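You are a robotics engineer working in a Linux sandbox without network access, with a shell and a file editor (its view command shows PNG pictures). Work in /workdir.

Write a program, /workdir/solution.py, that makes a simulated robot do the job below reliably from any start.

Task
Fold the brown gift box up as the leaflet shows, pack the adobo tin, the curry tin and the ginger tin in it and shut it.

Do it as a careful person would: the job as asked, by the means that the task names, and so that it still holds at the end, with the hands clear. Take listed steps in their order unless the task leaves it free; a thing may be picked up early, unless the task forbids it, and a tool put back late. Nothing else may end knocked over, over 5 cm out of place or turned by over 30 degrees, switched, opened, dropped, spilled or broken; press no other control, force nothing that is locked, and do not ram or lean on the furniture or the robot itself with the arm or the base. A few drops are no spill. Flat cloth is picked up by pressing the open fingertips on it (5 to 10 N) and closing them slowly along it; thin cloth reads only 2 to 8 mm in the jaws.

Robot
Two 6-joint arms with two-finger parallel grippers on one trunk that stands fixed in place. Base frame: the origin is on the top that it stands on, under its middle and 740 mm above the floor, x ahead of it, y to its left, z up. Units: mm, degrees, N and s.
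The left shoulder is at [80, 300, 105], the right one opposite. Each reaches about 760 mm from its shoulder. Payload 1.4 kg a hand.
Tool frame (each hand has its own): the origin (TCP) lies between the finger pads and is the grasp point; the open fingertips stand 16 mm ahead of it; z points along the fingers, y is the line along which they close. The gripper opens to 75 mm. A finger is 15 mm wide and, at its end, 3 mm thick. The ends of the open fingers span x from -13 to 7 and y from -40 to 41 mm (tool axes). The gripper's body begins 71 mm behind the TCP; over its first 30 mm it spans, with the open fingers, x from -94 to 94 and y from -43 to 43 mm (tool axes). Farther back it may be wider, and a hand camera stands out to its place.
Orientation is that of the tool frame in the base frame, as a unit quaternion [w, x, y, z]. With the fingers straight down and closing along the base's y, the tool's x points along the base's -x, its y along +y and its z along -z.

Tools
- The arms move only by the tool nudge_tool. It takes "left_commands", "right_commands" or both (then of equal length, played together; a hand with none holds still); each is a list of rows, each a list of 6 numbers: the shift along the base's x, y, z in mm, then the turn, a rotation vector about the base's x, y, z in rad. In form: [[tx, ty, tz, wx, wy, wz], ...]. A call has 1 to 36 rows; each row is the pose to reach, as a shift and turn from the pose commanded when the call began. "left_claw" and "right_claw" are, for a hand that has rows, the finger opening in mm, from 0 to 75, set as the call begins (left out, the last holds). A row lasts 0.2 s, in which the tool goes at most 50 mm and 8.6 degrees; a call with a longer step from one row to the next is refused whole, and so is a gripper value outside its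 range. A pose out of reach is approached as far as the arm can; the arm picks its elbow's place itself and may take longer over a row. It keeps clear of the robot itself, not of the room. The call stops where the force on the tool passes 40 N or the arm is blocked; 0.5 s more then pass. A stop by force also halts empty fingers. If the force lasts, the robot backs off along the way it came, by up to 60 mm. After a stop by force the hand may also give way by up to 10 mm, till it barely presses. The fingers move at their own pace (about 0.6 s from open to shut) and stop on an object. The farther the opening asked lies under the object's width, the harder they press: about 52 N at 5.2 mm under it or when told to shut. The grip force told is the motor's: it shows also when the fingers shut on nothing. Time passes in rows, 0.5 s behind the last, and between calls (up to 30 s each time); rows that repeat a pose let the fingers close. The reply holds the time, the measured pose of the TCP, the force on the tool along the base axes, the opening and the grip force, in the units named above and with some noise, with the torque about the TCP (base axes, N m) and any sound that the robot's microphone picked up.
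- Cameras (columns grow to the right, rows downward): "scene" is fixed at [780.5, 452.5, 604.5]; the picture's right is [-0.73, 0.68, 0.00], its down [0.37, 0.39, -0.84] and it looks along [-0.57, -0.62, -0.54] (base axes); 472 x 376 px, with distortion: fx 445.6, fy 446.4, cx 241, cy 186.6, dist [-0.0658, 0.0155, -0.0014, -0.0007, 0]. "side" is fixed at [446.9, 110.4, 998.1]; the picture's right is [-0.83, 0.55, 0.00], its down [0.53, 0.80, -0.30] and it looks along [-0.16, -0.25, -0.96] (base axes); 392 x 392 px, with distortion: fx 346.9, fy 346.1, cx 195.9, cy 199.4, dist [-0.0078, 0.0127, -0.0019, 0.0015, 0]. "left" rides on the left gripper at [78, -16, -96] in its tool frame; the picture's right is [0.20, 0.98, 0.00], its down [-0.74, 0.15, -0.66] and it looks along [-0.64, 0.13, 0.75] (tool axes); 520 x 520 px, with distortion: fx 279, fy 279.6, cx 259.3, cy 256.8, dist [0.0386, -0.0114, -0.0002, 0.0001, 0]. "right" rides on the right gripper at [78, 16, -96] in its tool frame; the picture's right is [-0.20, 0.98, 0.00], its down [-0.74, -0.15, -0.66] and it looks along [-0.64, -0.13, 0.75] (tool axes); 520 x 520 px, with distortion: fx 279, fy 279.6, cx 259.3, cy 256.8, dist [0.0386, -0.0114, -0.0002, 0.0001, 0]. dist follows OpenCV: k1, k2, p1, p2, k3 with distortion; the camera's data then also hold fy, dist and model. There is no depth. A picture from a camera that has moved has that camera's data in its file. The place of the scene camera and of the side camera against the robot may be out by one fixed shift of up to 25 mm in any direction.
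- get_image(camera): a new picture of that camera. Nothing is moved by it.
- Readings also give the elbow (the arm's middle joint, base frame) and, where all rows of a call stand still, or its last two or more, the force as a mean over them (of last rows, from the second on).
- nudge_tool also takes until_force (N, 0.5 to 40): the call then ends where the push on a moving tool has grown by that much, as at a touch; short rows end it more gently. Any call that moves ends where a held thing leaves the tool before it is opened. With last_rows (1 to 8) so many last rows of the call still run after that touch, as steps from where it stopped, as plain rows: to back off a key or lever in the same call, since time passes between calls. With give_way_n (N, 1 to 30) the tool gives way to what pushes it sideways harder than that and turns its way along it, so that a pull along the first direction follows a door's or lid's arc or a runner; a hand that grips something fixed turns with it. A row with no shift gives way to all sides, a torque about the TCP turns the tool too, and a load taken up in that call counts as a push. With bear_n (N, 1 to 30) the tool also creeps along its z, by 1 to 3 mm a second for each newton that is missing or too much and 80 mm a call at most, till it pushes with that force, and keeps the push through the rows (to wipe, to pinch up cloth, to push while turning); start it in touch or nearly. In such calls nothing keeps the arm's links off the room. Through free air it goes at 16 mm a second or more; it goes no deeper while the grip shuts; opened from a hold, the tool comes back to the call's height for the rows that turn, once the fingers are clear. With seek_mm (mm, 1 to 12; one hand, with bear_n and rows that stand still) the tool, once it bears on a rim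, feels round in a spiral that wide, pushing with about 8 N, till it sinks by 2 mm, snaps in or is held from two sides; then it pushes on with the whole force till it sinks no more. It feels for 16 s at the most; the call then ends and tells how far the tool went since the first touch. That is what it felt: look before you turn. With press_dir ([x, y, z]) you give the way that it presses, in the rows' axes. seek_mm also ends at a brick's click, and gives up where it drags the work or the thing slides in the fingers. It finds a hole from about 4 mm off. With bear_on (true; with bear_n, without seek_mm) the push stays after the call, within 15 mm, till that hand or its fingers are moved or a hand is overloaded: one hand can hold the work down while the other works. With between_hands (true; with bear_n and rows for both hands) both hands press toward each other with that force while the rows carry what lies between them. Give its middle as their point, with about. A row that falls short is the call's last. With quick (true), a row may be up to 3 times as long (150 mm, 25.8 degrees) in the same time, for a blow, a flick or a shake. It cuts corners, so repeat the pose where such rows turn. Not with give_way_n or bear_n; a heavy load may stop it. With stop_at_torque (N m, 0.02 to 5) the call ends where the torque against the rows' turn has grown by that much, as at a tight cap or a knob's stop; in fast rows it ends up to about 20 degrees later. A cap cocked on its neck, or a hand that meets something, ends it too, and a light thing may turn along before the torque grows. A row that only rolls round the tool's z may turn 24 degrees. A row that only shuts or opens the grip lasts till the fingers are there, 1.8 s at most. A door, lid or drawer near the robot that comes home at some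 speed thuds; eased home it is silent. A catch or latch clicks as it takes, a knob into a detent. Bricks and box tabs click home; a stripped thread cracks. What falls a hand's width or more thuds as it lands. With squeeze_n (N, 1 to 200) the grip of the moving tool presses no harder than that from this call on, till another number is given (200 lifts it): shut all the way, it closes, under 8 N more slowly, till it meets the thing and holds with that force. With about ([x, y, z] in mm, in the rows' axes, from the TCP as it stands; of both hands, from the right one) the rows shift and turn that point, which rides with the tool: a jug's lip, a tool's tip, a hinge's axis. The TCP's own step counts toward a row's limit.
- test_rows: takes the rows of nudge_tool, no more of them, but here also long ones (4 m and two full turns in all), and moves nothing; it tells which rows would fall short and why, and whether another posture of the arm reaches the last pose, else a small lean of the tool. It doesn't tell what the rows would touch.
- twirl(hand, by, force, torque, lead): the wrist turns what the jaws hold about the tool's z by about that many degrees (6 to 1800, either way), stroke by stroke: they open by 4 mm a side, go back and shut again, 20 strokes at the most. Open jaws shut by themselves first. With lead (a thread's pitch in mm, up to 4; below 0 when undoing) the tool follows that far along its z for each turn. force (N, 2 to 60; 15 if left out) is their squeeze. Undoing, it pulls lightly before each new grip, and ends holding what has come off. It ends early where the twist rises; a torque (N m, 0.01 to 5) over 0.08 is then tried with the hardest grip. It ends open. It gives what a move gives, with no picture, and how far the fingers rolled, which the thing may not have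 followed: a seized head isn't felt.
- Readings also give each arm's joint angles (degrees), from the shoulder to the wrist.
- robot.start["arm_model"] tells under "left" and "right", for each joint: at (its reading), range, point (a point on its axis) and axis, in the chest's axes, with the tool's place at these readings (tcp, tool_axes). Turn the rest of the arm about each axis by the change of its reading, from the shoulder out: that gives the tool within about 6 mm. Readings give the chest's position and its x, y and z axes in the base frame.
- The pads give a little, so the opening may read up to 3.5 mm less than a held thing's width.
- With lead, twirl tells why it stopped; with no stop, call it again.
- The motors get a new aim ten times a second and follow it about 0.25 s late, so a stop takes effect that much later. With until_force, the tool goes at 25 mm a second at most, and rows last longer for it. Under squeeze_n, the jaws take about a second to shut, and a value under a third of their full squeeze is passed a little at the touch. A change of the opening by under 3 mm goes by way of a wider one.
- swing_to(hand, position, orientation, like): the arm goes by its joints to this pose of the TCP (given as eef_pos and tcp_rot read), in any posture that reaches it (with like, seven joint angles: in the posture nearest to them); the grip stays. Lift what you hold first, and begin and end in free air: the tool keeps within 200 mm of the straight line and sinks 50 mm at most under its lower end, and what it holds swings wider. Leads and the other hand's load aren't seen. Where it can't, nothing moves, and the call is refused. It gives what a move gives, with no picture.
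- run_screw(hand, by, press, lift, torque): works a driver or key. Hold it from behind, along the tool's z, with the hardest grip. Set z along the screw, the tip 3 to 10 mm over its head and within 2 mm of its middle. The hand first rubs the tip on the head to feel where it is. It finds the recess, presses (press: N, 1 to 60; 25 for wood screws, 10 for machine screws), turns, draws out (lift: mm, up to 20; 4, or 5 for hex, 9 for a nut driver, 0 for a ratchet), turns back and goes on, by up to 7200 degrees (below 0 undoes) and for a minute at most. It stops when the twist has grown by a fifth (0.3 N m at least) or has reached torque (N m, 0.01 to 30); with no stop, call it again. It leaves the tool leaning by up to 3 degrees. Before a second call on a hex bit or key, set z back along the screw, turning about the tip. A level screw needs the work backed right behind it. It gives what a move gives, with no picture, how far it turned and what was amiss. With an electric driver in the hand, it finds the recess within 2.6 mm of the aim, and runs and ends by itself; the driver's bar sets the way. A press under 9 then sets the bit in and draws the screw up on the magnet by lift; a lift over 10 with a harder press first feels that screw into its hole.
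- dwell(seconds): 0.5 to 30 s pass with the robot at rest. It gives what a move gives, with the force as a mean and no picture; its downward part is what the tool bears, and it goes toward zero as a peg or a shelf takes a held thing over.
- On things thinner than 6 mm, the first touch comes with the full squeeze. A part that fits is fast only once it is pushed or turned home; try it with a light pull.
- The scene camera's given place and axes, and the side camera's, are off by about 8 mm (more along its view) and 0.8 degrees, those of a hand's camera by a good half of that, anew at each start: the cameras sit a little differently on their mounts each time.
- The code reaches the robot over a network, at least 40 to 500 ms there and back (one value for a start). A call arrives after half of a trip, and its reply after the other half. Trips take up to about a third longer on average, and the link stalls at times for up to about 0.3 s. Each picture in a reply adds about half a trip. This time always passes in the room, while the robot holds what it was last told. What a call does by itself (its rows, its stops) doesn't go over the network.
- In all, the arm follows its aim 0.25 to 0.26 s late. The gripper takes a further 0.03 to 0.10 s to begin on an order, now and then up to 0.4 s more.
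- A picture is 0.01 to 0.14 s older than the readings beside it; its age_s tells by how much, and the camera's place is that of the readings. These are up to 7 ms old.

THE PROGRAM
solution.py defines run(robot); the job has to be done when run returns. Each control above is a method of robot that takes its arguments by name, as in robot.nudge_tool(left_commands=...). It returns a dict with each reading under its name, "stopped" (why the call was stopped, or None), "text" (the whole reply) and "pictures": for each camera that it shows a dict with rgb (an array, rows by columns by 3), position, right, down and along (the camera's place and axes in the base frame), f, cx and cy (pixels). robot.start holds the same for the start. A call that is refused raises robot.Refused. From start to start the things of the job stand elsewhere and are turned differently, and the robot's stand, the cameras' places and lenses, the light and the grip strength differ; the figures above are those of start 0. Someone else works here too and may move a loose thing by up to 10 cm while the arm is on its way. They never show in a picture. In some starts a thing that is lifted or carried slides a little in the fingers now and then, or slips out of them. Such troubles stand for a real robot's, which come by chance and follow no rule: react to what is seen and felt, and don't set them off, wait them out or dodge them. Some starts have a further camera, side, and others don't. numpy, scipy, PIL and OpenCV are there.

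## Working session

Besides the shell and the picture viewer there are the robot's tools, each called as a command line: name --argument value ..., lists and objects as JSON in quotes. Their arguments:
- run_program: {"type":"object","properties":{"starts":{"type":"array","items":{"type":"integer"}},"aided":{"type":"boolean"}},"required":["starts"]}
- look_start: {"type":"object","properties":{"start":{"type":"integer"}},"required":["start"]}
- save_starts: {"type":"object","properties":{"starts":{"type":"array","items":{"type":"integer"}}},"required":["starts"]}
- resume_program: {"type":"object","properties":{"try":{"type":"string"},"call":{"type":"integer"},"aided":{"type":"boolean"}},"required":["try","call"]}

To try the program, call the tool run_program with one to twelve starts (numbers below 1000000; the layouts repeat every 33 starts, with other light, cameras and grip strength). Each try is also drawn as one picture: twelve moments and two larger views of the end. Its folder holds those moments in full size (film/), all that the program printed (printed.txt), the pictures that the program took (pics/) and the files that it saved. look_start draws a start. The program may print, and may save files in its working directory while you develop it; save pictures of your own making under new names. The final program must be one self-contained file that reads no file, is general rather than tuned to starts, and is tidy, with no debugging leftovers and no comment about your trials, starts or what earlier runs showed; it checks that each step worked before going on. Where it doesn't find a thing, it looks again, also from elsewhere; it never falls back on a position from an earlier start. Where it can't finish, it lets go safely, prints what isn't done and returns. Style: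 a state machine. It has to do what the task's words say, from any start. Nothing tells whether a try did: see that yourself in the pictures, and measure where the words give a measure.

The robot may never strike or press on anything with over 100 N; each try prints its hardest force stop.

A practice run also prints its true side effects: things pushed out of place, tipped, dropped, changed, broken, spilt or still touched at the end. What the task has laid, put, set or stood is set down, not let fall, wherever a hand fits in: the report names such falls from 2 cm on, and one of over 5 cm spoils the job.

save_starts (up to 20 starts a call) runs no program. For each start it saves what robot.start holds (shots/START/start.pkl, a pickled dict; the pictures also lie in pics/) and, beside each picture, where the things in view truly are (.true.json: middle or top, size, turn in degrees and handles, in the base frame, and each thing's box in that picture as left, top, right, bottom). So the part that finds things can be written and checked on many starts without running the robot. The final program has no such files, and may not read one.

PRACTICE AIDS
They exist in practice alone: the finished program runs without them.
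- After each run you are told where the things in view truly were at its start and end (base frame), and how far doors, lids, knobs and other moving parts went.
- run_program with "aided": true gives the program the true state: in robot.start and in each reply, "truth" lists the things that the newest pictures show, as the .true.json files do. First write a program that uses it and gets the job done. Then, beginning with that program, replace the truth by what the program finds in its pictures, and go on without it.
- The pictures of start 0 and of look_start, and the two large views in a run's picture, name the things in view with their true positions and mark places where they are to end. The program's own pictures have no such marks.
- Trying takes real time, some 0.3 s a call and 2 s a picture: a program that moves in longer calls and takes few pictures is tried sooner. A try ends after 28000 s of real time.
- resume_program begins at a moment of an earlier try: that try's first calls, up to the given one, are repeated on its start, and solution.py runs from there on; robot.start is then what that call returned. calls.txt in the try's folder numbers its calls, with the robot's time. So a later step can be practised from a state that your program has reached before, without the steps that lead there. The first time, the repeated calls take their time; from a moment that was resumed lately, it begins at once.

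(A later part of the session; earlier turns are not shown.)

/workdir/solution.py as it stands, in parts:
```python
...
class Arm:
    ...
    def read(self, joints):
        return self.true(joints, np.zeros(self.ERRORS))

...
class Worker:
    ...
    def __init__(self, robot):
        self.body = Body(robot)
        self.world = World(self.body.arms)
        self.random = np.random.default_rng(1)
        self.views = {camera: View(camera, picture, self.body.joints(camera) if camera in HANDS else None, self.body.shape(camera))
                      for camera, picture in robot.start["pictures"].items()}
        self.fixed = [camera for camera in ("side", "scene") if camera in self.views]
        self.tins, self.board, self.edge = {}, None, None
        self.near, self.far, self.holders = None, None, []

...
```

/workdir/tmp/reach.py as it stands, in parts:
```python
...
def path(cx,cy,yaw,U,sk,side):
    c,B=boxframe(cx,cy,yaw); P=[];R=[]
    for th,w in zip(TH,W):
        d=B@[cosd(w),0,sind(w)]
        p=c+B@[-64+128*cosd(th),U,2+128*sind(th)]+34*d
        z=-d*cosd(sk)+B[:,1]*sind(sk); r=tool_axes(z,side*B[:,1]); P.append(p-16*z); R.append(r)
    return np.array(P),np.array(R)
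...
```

```bash
cd /workdir && sed -n 1445,1470p solution.py; grep -n 'robot.start\|"pictures"' solution.py
python3 - <<'E'
s=open('bak/clean_0305.py').read()
old='self.fixed = [camera for camera in ("side", "scene") if camera in self.views]'
assert s.count(old)==1
i=s.index(old); print(s[i-600:i+200])
E
```

```text
    The near arm is the one on whose side the box is worked on, and the far arm is the other.
    """
    BASE_CORNERS = np.array([(f, u, 0) for f in (-64, 64) for u in (-103, 103)], float)
    BOARD_BALLS = np.array([(f, u, -18) for f in (-25, 25) for u in np.linspace(-115, 115, 8)])

    def __init__(self, robot):
        self.body = Body(robot)
        self.world = World(self.body.arms)
        self.random = np.random.default_rng(1)
        self.views = {camera: View(camera, picture, self.body.joints(camera) if camera in HANDS else None, self.body.shape(camera))
                      for camera, picture in robot.start["pictures"].items()}
        self.fixed = [camera for camera in ("side", "scene") if camera in self.views]
        self.tins, self.board, self.edge = {}, None, None
        self.near, self.far, self.holders = None, None, []

    def look(self, *cameras):
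        """Takes pictures and corrects the estimate with them; gives how well the best one fits."""
        for camera in cameras:
            self.views[camera] = self.body.picture(camera)
        return max(self.world.correct(self.views[camera]) or 0 for camera in cameras)

    def things(self, board=True):
        centres = np.vstack([*self.tins.values(), *(self.board.points(self.BOARD_BALLS) if board and self.board else ()), (0, 0, -99)])
        return Balls(centres, np.full(len(centres), 28.0))

931:        self.robot, self.reply, self.clicks = robot, robot.start, 0
932:        self.arms = {hand: Arm(robot.start["arm_model"][hand], np.array(robot.start["chest position"])) for hand in HANDS}
962:        picture = self.robot.get_image(camera=camera)["pictures"][camera]
1456:                      for camera, picture in robot.start["pictures"].items()}
d on, and the far arm is the other.
    """
    BASE_CORNERS = np.array([(f, u, 0) for f in (-64, 64) for u in (-103, 103)], float)
    BOARD_BALLS = np.array([(f, u, -18) for f in (-25, 25) for u in np.linspace(-115, 115, 8)])

    def __init__(self, robot):
        self.body = Body(robot)
        self.world = World(self.body.arms)
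        self.random = np.random.default_rng(1)
        self.views = {camera: View(camera, picture, self.body.joints(camera) if camera in HANDS else None, self.body.shape(camera))
                      for camera, picture in robot.start["pictures"].items()}
        self.fixed = [camera for camera in ("side", "scene") if camera in self.views]
        self.tins, self.board, self.edge = {}, None, None
        self.near, self.far, self.holders = None, None, []

    
```

```bash
cd /workdir && python3 - <<'E'
s=open('bak/clean_0305.py').read()
old='for camera, picture in robot.start["pictures"].items()}'
assert s.count(old)==1
open('solution.py','w').write(s.replace(old,'for camera, picture in robot.start["pictures"].items() if camera != "side" or "truth" not in robot.start}'))
E
python3 -m py_compile solution.py && diff solution.py bak/clean_0305.py
```

```text
1456c1456
<                       for camera, picture in robot.start["pictures"].items() if camera != "side" or "truth" not in robot.start}
---
>                       for camera, picture in robot.start["pictures"].items()}
```

run_program --starts '[134,135,136,137,138]' --aided true

```text
start 134: the program ran to its end; ended at 903 s after 398 calls; force stops 0; side effects: none; picture: runs/105_start134/film.png
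truly, at the start (base frame, mm): brown gift box middle [234.0, -229.0, 2.0], turned 122.0 degrees; adobo tin middle [109.0, 135.0, 17.0], turned -89.0 degrees; brown gift box inside top [231.0, -231.0, 3.0], turned 122.0 degrees; curry tin middle [196.0, 150.0, 17.0], turned -80.0 degrees; ginger tin middle [283.0, 165.0, 17.0], turned -71.0 degrees; brown gift box left front ear middle [383.0, -289.0, 2.0], turned to -0.0 degrees (shut 90.0, open 0.0); brown gift box left outer wall middle [306.0, -345.0, 2.0], turned to 0.0 degrees (shut 90.0, open 0.0); brown gift box left wall top middle [325.0, -375.0, 2.0], turned to 0.0 degrees (shut 90.0, open 0.0); brown gift box left inner wall middle [343.0, -405.0, 2.0], turned to 0.0 degrees (shut 90.0, open 0.0); brown gift box front wall middle [316.0, -179.0, 2.0], turned to 0.0 degrees (shut 90.0, open 0.0); brown gift box left back ear middle [221.0, -388.0, 2.0], turned to 0.0 degrees (shut 90.0, open 0.0); white tin board middle [196.0, 150.0, 4.0], turned -80.0 degrees; brown gift box back wall middle [152.0, -280.0, 2.0], turned to -0.0 degrees (shut 90.0, open 0.0); brown gift box right front ear middle [248.0, -69.0, 2.0], turned to -0.0 degrees (shut 90.0, open 0.0); brown gift box right outer wall middle [163.0, -113.0, 2.0], turned to 0.0 degrees (shut 90.0, open 0.0); brown gift box left lid wing middle [131.0, -429.0, 2.0], turned to 0.0 degrees (shut 90.0, open 0.0)
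truly, at the end (base frame, mm): brown gift box middle [333.0, -130.0, 2.0], turned -95.0 degrees; adobo tin middle [320.0, -181.0, 12.0], turned -146.0 degrees; brown gift box inside top [337.0, -130.0, 3.0], turned -95.0 degrees; curry tin middle [328.0, -128.0, 12.0], turned 177.0 degrees; ginger tin middle [327.0, -76.0, 12.0], turned -138.0 degrees; white tin board middle [201.0, 155.0, 4.0], turned -80.0 degrees; brown gift box right wall top middle [324.0, -230.0, 67.0], turned to 90.0 degrees (shut 90.0, open 0.0); brown gift box right outer wall middle [324.0, -233.0, 34.0], turned to 89.6 degrees (shut 90.0, open 0.0); brown gift box right front ear middle [286.0, -226.0, 35.0], turned to 89.6 degrees (shut 90.0, open 0.0); brown gift box right inner wall middle [324.0, -226.0, 35.0], turned to 89.4 degrees (shut 90.0, open 0.0); brown gift box right back ear middle [360.0, -233.0, 33.0], turned to 89.6 degrees (shut 90.0, open 0.0); brown gift box right lid wing middle [327.0, -222.0, 40.0], turned to 89.0 degrees (shut 90.0, open 0.0); brown gift box lid middle [336.0, -130.0, 64.0], turned to 93.2 degrees (shut 90.0, open 0.0); brown gift box tuck flap middle [273.0, -124.0, 33.0], turned to 86.0 degrees (shut 90.0, open 0.0); brown gift box front wall middle [266.0, -124.0, 34.0], turned to 84.6 degrees (shut 90.0, open 0.0); brown gift box back wall middle [397.0, -135.0, 34.0], turned to 88.9 degrees (shut 90.0, open 0.0)
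truly, parts that move: brown gift box left front ear turns from 90 (shut) to 0 (open) degrees: -0 at the start, -0 to 153.1 on the way, 89.5 at the end; brown gift box left outer wall turns from 90 (shut) to 0 (open) degrees: 0 at the start, -3.1 to 90.4 on the way, 89.6 at the end; brown gift box left wall top turns from 90 (shut) to 0 (open) degrees: 0 at the start, -0.1 to 99.1 on the way, 89.1 at the end; brown gift box left inner wall turns from 90 (shut) to 0 (open) degrees: 0 at the start, 0 to 109 on the way, 90.3 at the end; brown gift box front wall turns from 90 (shut) to 0 (open) degrees: 0 at the start, -1.4 to 95.3 on the way, 84.6 at the end; brown gift box left back ear turns from 90 (shut) to 0 (open) degrees: 0 at the start, -27.8 to 157.3 on the way, 89.6 at the end; brown gift box back wall turns from 90 (shut) to 0 (open) degrees: -0 at the start, -0.4 to 92.1 on the way, 88.9 at the end; brown gift box right front ear turns from 90 (shut) to 0 (open) degrees: -0 at the start, -0 to 155.7 on the way, 89.6 at the end

start 135: the program ran to its end; ended at 1025 s after 426 calls; force stops 0; side effects: none; picture: runs/105_start135/film.png
truly, at the start (base frame, mm): brown gift box middle [278.0, -218.0, 2.0], turned 81.0 degrees; adobo tin middle [130.0, 99.0, 17.0], turned -85.0 degrees; brown gift box inside top [274.0, -217.0, 3.0], turned 81.0 degrees; curry tin middle [216.0, 120.0, 17.0], turned -76.0 degrees; ginger tin middle [301.0, 141.0, 17.0], turned -67.0 degrees; brown gift box front wall middle [373.0, -232.0, 2.0], turned to 0.0 degrees (shut 90.0, open 0.0); brown gift box left front ear middle [353.0, -359.0, 2.0], turned to -0.0 degrees (shut 90.0, open 0.0); brown gift box left outer wall middle [258.0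, -352.0, 2.0], turned to 0.0 degrees (shut 90.0, open 0.0); brown gift box left wall top middle [253.0, -388.0, 2.0], turned to 0.0 degrees (shut 90.0, open 0.0); brown gift box right front ear middle [391.0, -105.0, 2.0], turned to -0.0 degrees (shut 90.0, open 0.0); brown gift box left inner wall middle [247.0, -423.0, 2.0], turned to 0.0 degrees (shut 90.0, open 0.0); brown gift box right outer wall middle [298.0, -83.0, 2.0], turned to 0.0 degrees (shut 90.0, open 0.0); brown gift box back wall middle [183.0, -203.0, 2.0], turned to -0.0 degrees (shut 90.0, open 0.0); brown gift box left back ear middle [165.0, -331.0, 2.0], turned to 0.0 degrees (shut 90.0, open 0.0); white tin board middle [216.0, 120.0, 4.0], turned -76.0 degrees; brown gift box right wall top middle [304.0, -48.0, 2.0], turned to 0.0 degrees (shut 90.0, open 0.0)
truly, at the end (base frame, mm): brown gift box middle [356.0, -89.0, 2.0], turned -89.0 degrees; adobo tin middle [349.0, -143.0, 12.0], turned -151.0 degrees; brown gift box inside top [360.0, -89.0, 3.0], turned -89.0 degrees; curry tin middle [351.0, -92.0, 12.0], turned -154.0 degrees; ginger tin middle [343.0, -40.0, 12.0], turned -124.0 degrees; white tin board middle [209.0, 119.0, 4.0], turned -77.0 degrees; brown gift box right wall top middle [358.0, -189.0, 67.0], turned to 90.1 degrees (shut 90.0, open 0.0); brown gift box right front ear middle [320.0, -190.0, 35.0], turned to 89.5 degrees (shut 90.0, open 0.0); brown gift box right outer wall middle [358.0, -193.0, 34.0], turned to 89.6 degrees (shut 90.0, open 0.0); brown gift box right inner wall middle [358.0, -186.0, 35.0], turned to 89.3 degrees (shut 90.0, open 0.0); brown gift box right lid wing middle [361.0, -181.0, 40.0], turned to 89.1 degrees (shut 90.0, open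 0.0); brown gift box right back ear middle [394.0, -188.0, 33.0], turned to 89.6 degrees (shut 90.0, open 0.0); brown gift box left wall top middle [354.0, 11.0, 67.0], turned to 89.9 degrees (shut 90.0, open 0.0); brown gift box left front ear middle [316.0, 10.0, 35.0], turned to 89.5 degrees (shut 90.0, open 0.0); brown gift box left outer wall middle [354.0, 14.0, 34.0], turned to 89.6 degrees (shut 90.0, open 0.0); brown gift box left inner wall middle [354.0, 7.0, 35.0], turned to 89.5 degrees (shut 90.0, open 0.0)
truly, parts that move: brown gift box front wall turns from 90 (shut) to 0 (open) degrees: 0 at the start, -4.4 to 93.7 on the way, 84.6 at the end; brown gift box left front ear turns from 90 (shut) to 0 (open) degrees: -0 at the start, -0 to 154.9 on the way, 89.5 at the end; brown gift box left outer wall turns from 90 (shut) to 0 (open) degrees: 0 at the start, -0.5 to 90.4 on the way, 89.6 at the end; brown gift box left wall top turns from 90 (shut) to 0 (open) degrees: 0 at the start, -0.1 to 99.2 on the way, 89.9 at the end; brown gift box right front ear turns from 90 (shut) to 0 (open) degrees: -0 at the start, -0 to 152.6 on the way, 89.5 at the end; brown gift box left inner wall turns from 90 (shut) to 0 (open) degrees: 0 at the start, 0 to 112.6 on the way, 89.5 at the end; brown gift box right outer wall turns from 90 (shut) to 0 (open) degrees: 0 at the start, -1 to 90.5 on the way, 89.6 at the end; brown gift box back wall turns from 90 (shut) to 0 (open) degrees: -0 at the start, -1.1 to 92.1 on the way, 88.8 at the end

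start 136: the program ran to its end; ended at 969 s after 397 calls; force stops 0; side effects: none; picture: runs/105_start136/film.png
truly, at the start (base frame, mm): brown gift box middle [281.0, -108.0, 2.0], turned 61.0 degrees; adobo tin middle [248.0, 191.0, 17.0], turned -1.0 degrees; brown gift box inside top [277.0, -106.0, 3.0], turned 61.0 degrees; curry tin middle [235.0, 278.0, 17.0], turned 8.0 degrees; ginger tin middle [222.0, 365.0, 17.0], turned 17.0 degrees; brown gift box left front ear middle [302.0, -266.0, 2.0], turned to -0.0 degrees (shut 90.0, open 0.0); brown gift box front wall middle [365.0, -154.0, 2.0], turned to 0.0 degrees (shut 90.0, open 0.0); white tin board middle [235.0, 278.0, 4.0], turned 8.0 degrees; brown gift box left outer wall middle [215.0, -227.0, 2.0], turned to 0.0 degrees (shut 90.0, open 0.0); brown gift box left wall top middle [198.0, -258.0, 2.0], turned to 0.0 degrees (shut 90.0, open 0.0); brown gift box right inner wall middle [381.0, 74.0, 2.0], turned to 0.0 degrees (shut 90.0, open 0.0); brown gift box left inner wall middle [181.0, -289.0, 2.0], turned to 0.0 degrees (shut 90.0, open 0.0); brown gift box right wall top middle [364.0, 43.0, 2.0], turned to 0.0 degrees (shut 90.0, open 0.0); brown gift box right front ear middle [426.0, -41.0, 2.0], turned to -0.0 degrees (shut 90.0, open 0.0); brown gift box right back ear middle [259.0, 51.0, 2.0], turned to 0.0 degrees (shut 90.0, open 0.0); brown gift box right outer wall middle [346.0, 11.0, 2.0], turned to 0.0 degrees (shut 90.0, open 0.0)
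truly, at the end (base frame, mm): brown gift box middle [321.0, -134.0, 2.0], turned -98.0 degrees; adobo tin middle [304.0, -184.0, 12.0], turned -19.0 degrees; brown gift box inside top [325.0, -135.0, 3.0], turned -98.0 degrees; curry tin middle [312.0, -131.0, 12.0], turned -124.0 degrees; ginger tin middle [314.0, -79.0, 12.0], turned -134.0 degrees; white tin board middle [240.0, 287.0, 4.0], turned 11.0 degrees; brown gift box right wall top middle [308.0, -234.0, 67.0], turned to 90.4 degrees (shut 90.0, open 0.0); brown gift box right outer wall middle [307.0, -237.0, 34.0], turned to 89.6 degrees (shut 90.0, open 0.0); brown gift box right back ear middle [343.0, -238.0, 33.0], turned to 89.6 degrees (shut 90.0, open 0.0); brown gift box right front ear middle [270.0, -229.0, 35.0], turned to 89.5 degrees (shut 90.0, open 0.0); brown gift box right inner wall middle [308.0, -230.0, 34.0], turned to 89.0 degrees (shut 90.0, open 0.0); brown gift box right lid wing middle [311.0, -226.0, 40.0], turned to 89.1 degrees (shut 90.0, open 0.0); brown gift box lid middle [324.0, -135.0, 64.0], turned to 92.9 degrees (shut 90.0, open 0.0); brown gift box back wall middle [385.0, -143.0, 34.0], turned to 89.2 degrees (shut 90.0, open 0.0); brown gift box tuck flap middle [261.0, -126.0, 33.0], turned to 86.4 degrees (shut 90.0, open 0.0); brown gift box front wall middle [255.0, -126.0, 34.0], turned to 84.6 degrees (shut 90.0, open 0.0)
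truly, parts that move: brown gift box left front ear turns from 90 (shut) to 0 (open) degrees: -0 at the start, -0 to 153.5 on the way, 89.5 at the end; brown gift box front wall turns from 90 (shut) to 0 (open) degrees: 0 at the start, -2.8 to 93 on the way, 84.6 at the end; brown gift box left outer wall turns from 90 (shut) to 0 (open) degrees: 0 at the start, -0.9 to 90.4 on the way, 89.6 at the end; brown gift box left wall top turns from 90 (shut) to 0 (open) degrees: 0 at the start, 0 to 98.9 on the way, 89.4 at the end; brown gift box right inner wall turns from 90 (shut) to 0 (open) degrees: 0 at the start, -0.1 to 110.4 on the way, 89 at the end; brown gift box left inner wall turns from 90 (shut) to 0 (open) degrees: 0 at the start, 0 to 107.7 on the way, 90 at the end; brown gift box right wall top turns from 90 (shut) to 0 (open) degrees: 0 at the start, 0 to 94.3 on the way, 90.4 at the end; brown gift box right front ear turns from 90 (shut) to 0 (open) degrees: -0 at the start, -0 to 154.3 on the way, 89.5 at the end

start 137: the program ran to its end; ended at 987 s after 399 calls; force stops 0; side effects: none; picture: runs/105_start137/film.png
truly, at the start (base frame, mm): brown gift box middle [264.0, 146.0, 2.0], turned 64.0 degrees; adobo tin middle [369.0, 609.0, 17.0], turned 64.0 degrees; brown gift box inside top [261.0, 148.0, 3.0], turned 64.0 degrees; curry tin middle [285.0, 635.0, 17.0], turned 73.0 degrees; ginger tin middle [201.0, 661.0, 17.0], turned 82.0 degrees; brown gift box right inner wall middle [356.0, 332.0, 2.0], turned to 0.0 degrees (shut 90.0, open 0.0); brown gift box right wall top middle [340.0, 300.0, 2.0], turned to 0.0 degrees (shut 90.0, open 0.0); brown gift box right front ear middle [407.0, 220.0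, 2.0], turned to -0.0 degrees (shut 90.0, open 0.0); brown gift box right outer wall middle [324.0, 268.0, 2.0], turned to 0.0 degrees (shut 90.0, open 0.0); brown gift box right back ear middle [236.0, 304.0, 2.0], turned to 0.0 degrees (shut 90.0, open 0.0); brown gift box front wall middle [351.0, 104.0, 2.0], turned to 0.0 degrees (shut 90.0, open 0.0); brown gift box back wall middle [178.0, 189.0, 2.0], turned to -0.0 degrees (shut 90.0, open 0.0); brown gift box right lid wing middle [143.0, 336.0, 2.0], turned to 0.0 degrees (shut 90.0, open 0.0); brown gift box left front ear middle [293.0, -11.0, 2.0], turned to -0.0 degrees (shut 90.0, open 0.0); brown gift box lid middle [93.0, 231.0, 2.0], turned to 0.0 degrees (shut 90.0, open 0.0); brown gift box left outer wall middle [204.0, 24.0, 2.0], turned to 0.0 degrees (shut 90.0, open 0.0)
truly, at the end (base frame, mm): brown gift box middle [394.0, 75.0, 2.0], turned -96.0 degrees; adobo tin middle [380.0, 20.0, 12.0], turned -33.0 degrees; brown gift box inside top [398.0, 74.0, 3.0], turned -96.0 degrees; curry tin middle [385.0, 73.0, 12.0], turned -31.0 degrees; ginger tin middle [383.0, 126.0, 12.0], turned -70.0 degrees; white tin board middle [285.0, 635.0, 4.0], turned 72.0 degrees; brown gift box left front ear middle [367.0, 179.0, 35.0], turned to 89.5 degrees (shut 90.0, open 0.0); brown gift box left wall top middle [405.0, 174.0, 66.0], turned to 92.3 degrees (shut 90.0, open 0.0); brown gift box left outer wall middle [405.0, 178.0, 34.0], turned to 89.6 degrees (shut 90.0, open 0.0); brown gift box left inner wall middle [404.0, 171.0, 34.0], turned to 87.0 degrees (shut 90.0, open 0.0); brown gift box right wall top middle [383.0, -25.0, 67.0], turned to 90.0 degrees (shut 90.0, open 0.0);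 brown gift box left lid wing middle [407.0, 166.0, 40.0], turned to 89.1 degrees (shut 90.0, open 0.0); brown gift box right front ear middle [345.0, -20.0, 35.0], turned to 89.5 degrees (shut 90.0, open 0.0); brown gift box right outer wall middle [382.0, -28.0, 34.0], turned to 89.6 degrees (shut 90.0, open 0.0); brown gift box right inner wall middle [383.0, -21.0, 35.0], turned to 89.4 degrees (shut 90.0, open 0.0); brown gift box left back ear middle [441.0, 170.0, 34.0], turned to 89.6 degrees (shut 90.0, open 0.0)
truly, parts that move: brown gift box right inner wall turns from 90 (shut) to 0 (open) degrees: 0 at the start, 0 to 110.5 on the way, 89.4 at the end; brown gift box right wall top turns from 90 (shut) to 0 (open) degrees: 0 at the start, 0 to 97.6 on the way, 90 at the end; brown gift box right front ear turns from 90 (shut) to 0 (open) degrees: -0 at the start, -0 to 156.4 on the way, 89.5 at the end; brown gift box right outer wall turns from 90 (shut) to 0 (open) degrees: 0 at the start, -0.5 to 90.5 on the way, 89.6 at the end; brown gift box right back ear turns from 90 (shut) to 0 (open) degrees: 0 at the start, -27.8 to 154.3 on the way, 89.6 at the end; brown gift box front wall turns from 90 (shut) to 0 (open) degrees: 0 at the start, -3.5 to 95.2 on the way, 84.9 at the end; brown gift box back wall turns from 90 (shut) to 0 (open) degrees: -0 at the start, -0.8 to 148 on the way, 88.4 at the end; brown gift box right lid wing turns from 90 (shut) to 0 (open) degrees: 0 at the start, 0 to 97.5 on the way, 89.1 at the end

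start 138: the program ran to its end; ended at 911 s after 407 calls; force stops 0; side effects: none; picture: runs/105_start138/film.png
truly, at the start (base frame, mm): brown gift box middle [292.0, -232.0, 2.0], turned 83.0 degrees; adobo tin middle [190.0, 228.0, 17.0], turned -133.0 degrees; brown gift box inside top [288.0, -231.0, 3.0], turned 83.0 degrees; curry tin middle [263.0, 179.0, 17.0], turned -124.0 degrees; ginger tin middle [336.0, 130.0, 17.0], turned -115.0 degrees; brown gift box front wall middle [387.0, -244.0, 2.0], turned to 0.0 degrees (shut 90.0, open 0.0); brown gift box left front ear middle [370.0, -372.0, 2.0], turned to -0.0 degrees (shut 90.0, open 0.0); brown gift box left outer wall middle [274.0, -367.0, 2.0], turned to 0.0 degrees (shut 90.0, open 0.0); brown gift box left wall top middle [270.0, -402.0, 2.0], turned to 0.0 degrees (shut 90.0, open 0.0); white tin board middle [263.0, 179.0, 4.0], turned -124.0 degrees; brown gift box right front ear middle [403.0, -116.0, 2.0], turned to -0.0 degrees (shut 90.0, open 0.0); brown gift box left inner wall middle [265.0, -437.0, 2.0], turned to 0.0 degrees (shut 90.0, open 0.0); brown gift box back wall middle [196.0, -219.0, 2.0], turned to -0.0 degrees (shut 90.0, open 0.0); brown gift box right outer wall middle [309.0, -97.0, 2.0], turned to 0.0 degrees (shut 90.0, open 0.0); brown gift box left back ear middle [181.0, -347.0, 2.0], turned to 0.0 degrees (shut 90.0, open 0.0); brown gift box right wall top middle [314.0, -61.0, 2.0], turned to 0.0 degrees (shut 90.0, open 0.0)
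truly, at the end (base frame, mm): brown gift box middle [364.0, -125.0, 2.0], turned -93.0 degrees; adobo tin middle [349.0, -186.0, 12.0], turned 116.0 degrees; brown gift box inside top [368.0, -126.0, 3.0], turned -93.0 degrees; curry tin middle [351.0, -134.0, 12.0], turned 146.0 degrees; ginger tin middle [341.0, -81.0, 12.0], turned -150.0 degrees; white tin board middle [263.0, 179.0, 4.0], turned -124.0 degrees; brown gift box right wall top middle [358.0, -225.0, 66.0], turned to 91.1 degrees (shut 90.0, open 0.0); brown gift box right front ear middle [319.0, -223.0, 35.0], turned to 89.5 degrees (shut 90.0, open 0.0); brown gift box right outer wall middle [357.0, -229.0, 34.0], turned to 89.5 degrees (shut 90.0, open 0.0); brown gift box right inner wall middle [358.0, -222.0, 34.0], turned to 88.3 degrees (shut 90.0, open 0.0); brown gift box right lid wing middle [362.0, -218.0, 40.0], turned to 89.1 degrees (shut 90.0, open 0.0); brown gift box right back ear middle [394.0, -227.0, 34.0], turned to 89.5 degrees (shut 90.0, open 0.0); brown gift box lid middle [368.0, -126.0, 64.0], turned to 94.7 degrees (shut 90.0, open 0.0); brown gift box tuck flap middle [304.0, -122.0, 33.0], turned to 84.5 degrees (shut 90.0, open 0.0); brown gift box front wall middle [297.0, -121.0, 34.0], turned to 84.7 degrees (shut 90.0, open 0.0); brown gift box left wall top middle [370.0, -25.0, 67.0], turned to 90.6 degrees (shut 90.0, open 0.0)
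truly, parts that move: brown gift box front wall turns from 90 (shut) to 0 (open) degrees: 0 at the start, -4 to 94.4 on the way, 84.7 at the end; brown gift box left front ear turns from 90 (shut) to 0 (open) degrees: -0 at the start, -0 to 147.5 on the way, 89.5 at the end; brown gift box left outer wall turns from 90 (shut) to 0 (open) degrees: 0 at the start, 0 to 90.4 on the way, 89.5 at the end; brown gift box left wall top turns from 90 (shut) to 0 (open) degrees: 0 at the start, 0 to 99.3 on the way, 90.6 at the end; brown gift box right front ear turns from 90 (shut) to 0 (open) degrees: -0 at the start, -0 to 153.2 on the way, 89.5 at the end; brown gift box left inner wall turns from 90 (shut) to 0 (open) degrees: 0 at the start, 0 to 108.8 on the way, 88.8 at the end; brown gift box back wall turns from 90 (shut) to 0 (open) degrees: -0 at the start, -0.9 to 92.1 on the way, 87.5 at the end; brown gift box right outer wall turns from 90 (shut) to 0 (open) degrees: 0 at the start, 0 to 90.4 on the way, 89.5 at the end
```

```bash
cd /workdir && cp bak/clean_0305.py solution.py && cmp solution.py bak/clean_0305.py && echo restored; for d in runs/105_*; do echo "== $d  side pics: $(ls $d/pics/*side.png 2>/dev/null | wc -l)"; cut -c1-200 $d/printed.txt | head -20; done
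```

```text
restored
== runs/105_start134  side pics: 1
== runs/105_start135  side pics: 1
== runs/105_start136  side pics: 1
== runs/105_start137  side pics: 1
== runs/105_start138  side pics: 1
```

```bash
cd /workdir && python3 - <<'E'
import cv2,glob,os,json,numpy as np
ims=[]
for s in (135,137):
    fs=sorted(glob.glob(f'runs/105_start{s}/pics/*.png'),key=lambda f:int(os.path.basename(f).split('_')[0]))
    row=[cv2.resize(cv2.imread([f for f in fs if f.endswith(c+'.png')][-1]),(440,400)) for c in ('scene','left','right')]
    ims.append(np.hstack(row))
cv2.imwrite('tmp/e105.png',np.vstack(ims))
E
cmp solution.py bak/clean_0305.py && python3 -m py_compile solution.py && echo final-ok; grep -n -i 'truth\|open(\|pickle\|imwrite\|imread\|debug\|TODO' solution.py
```

```text
final-ok
```

View /workdir/tmp/e105.png

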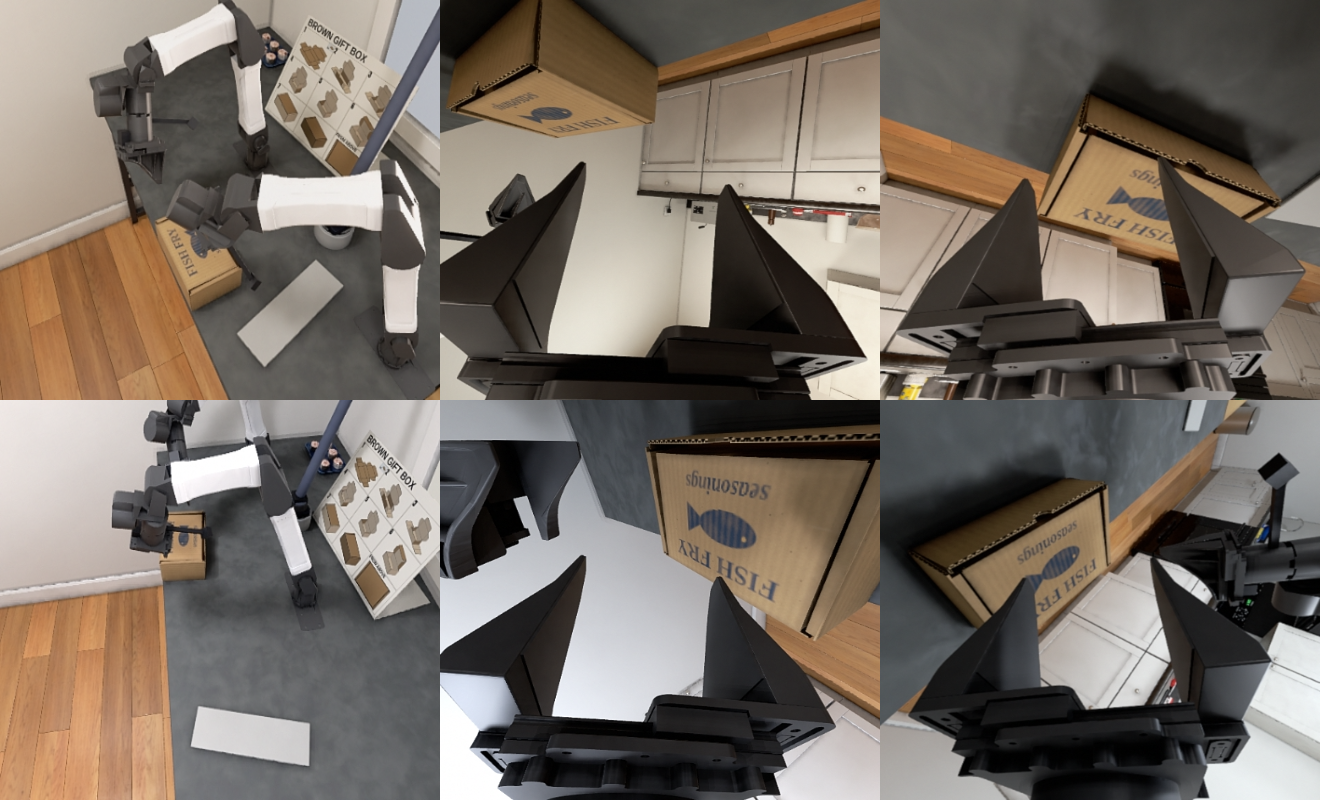

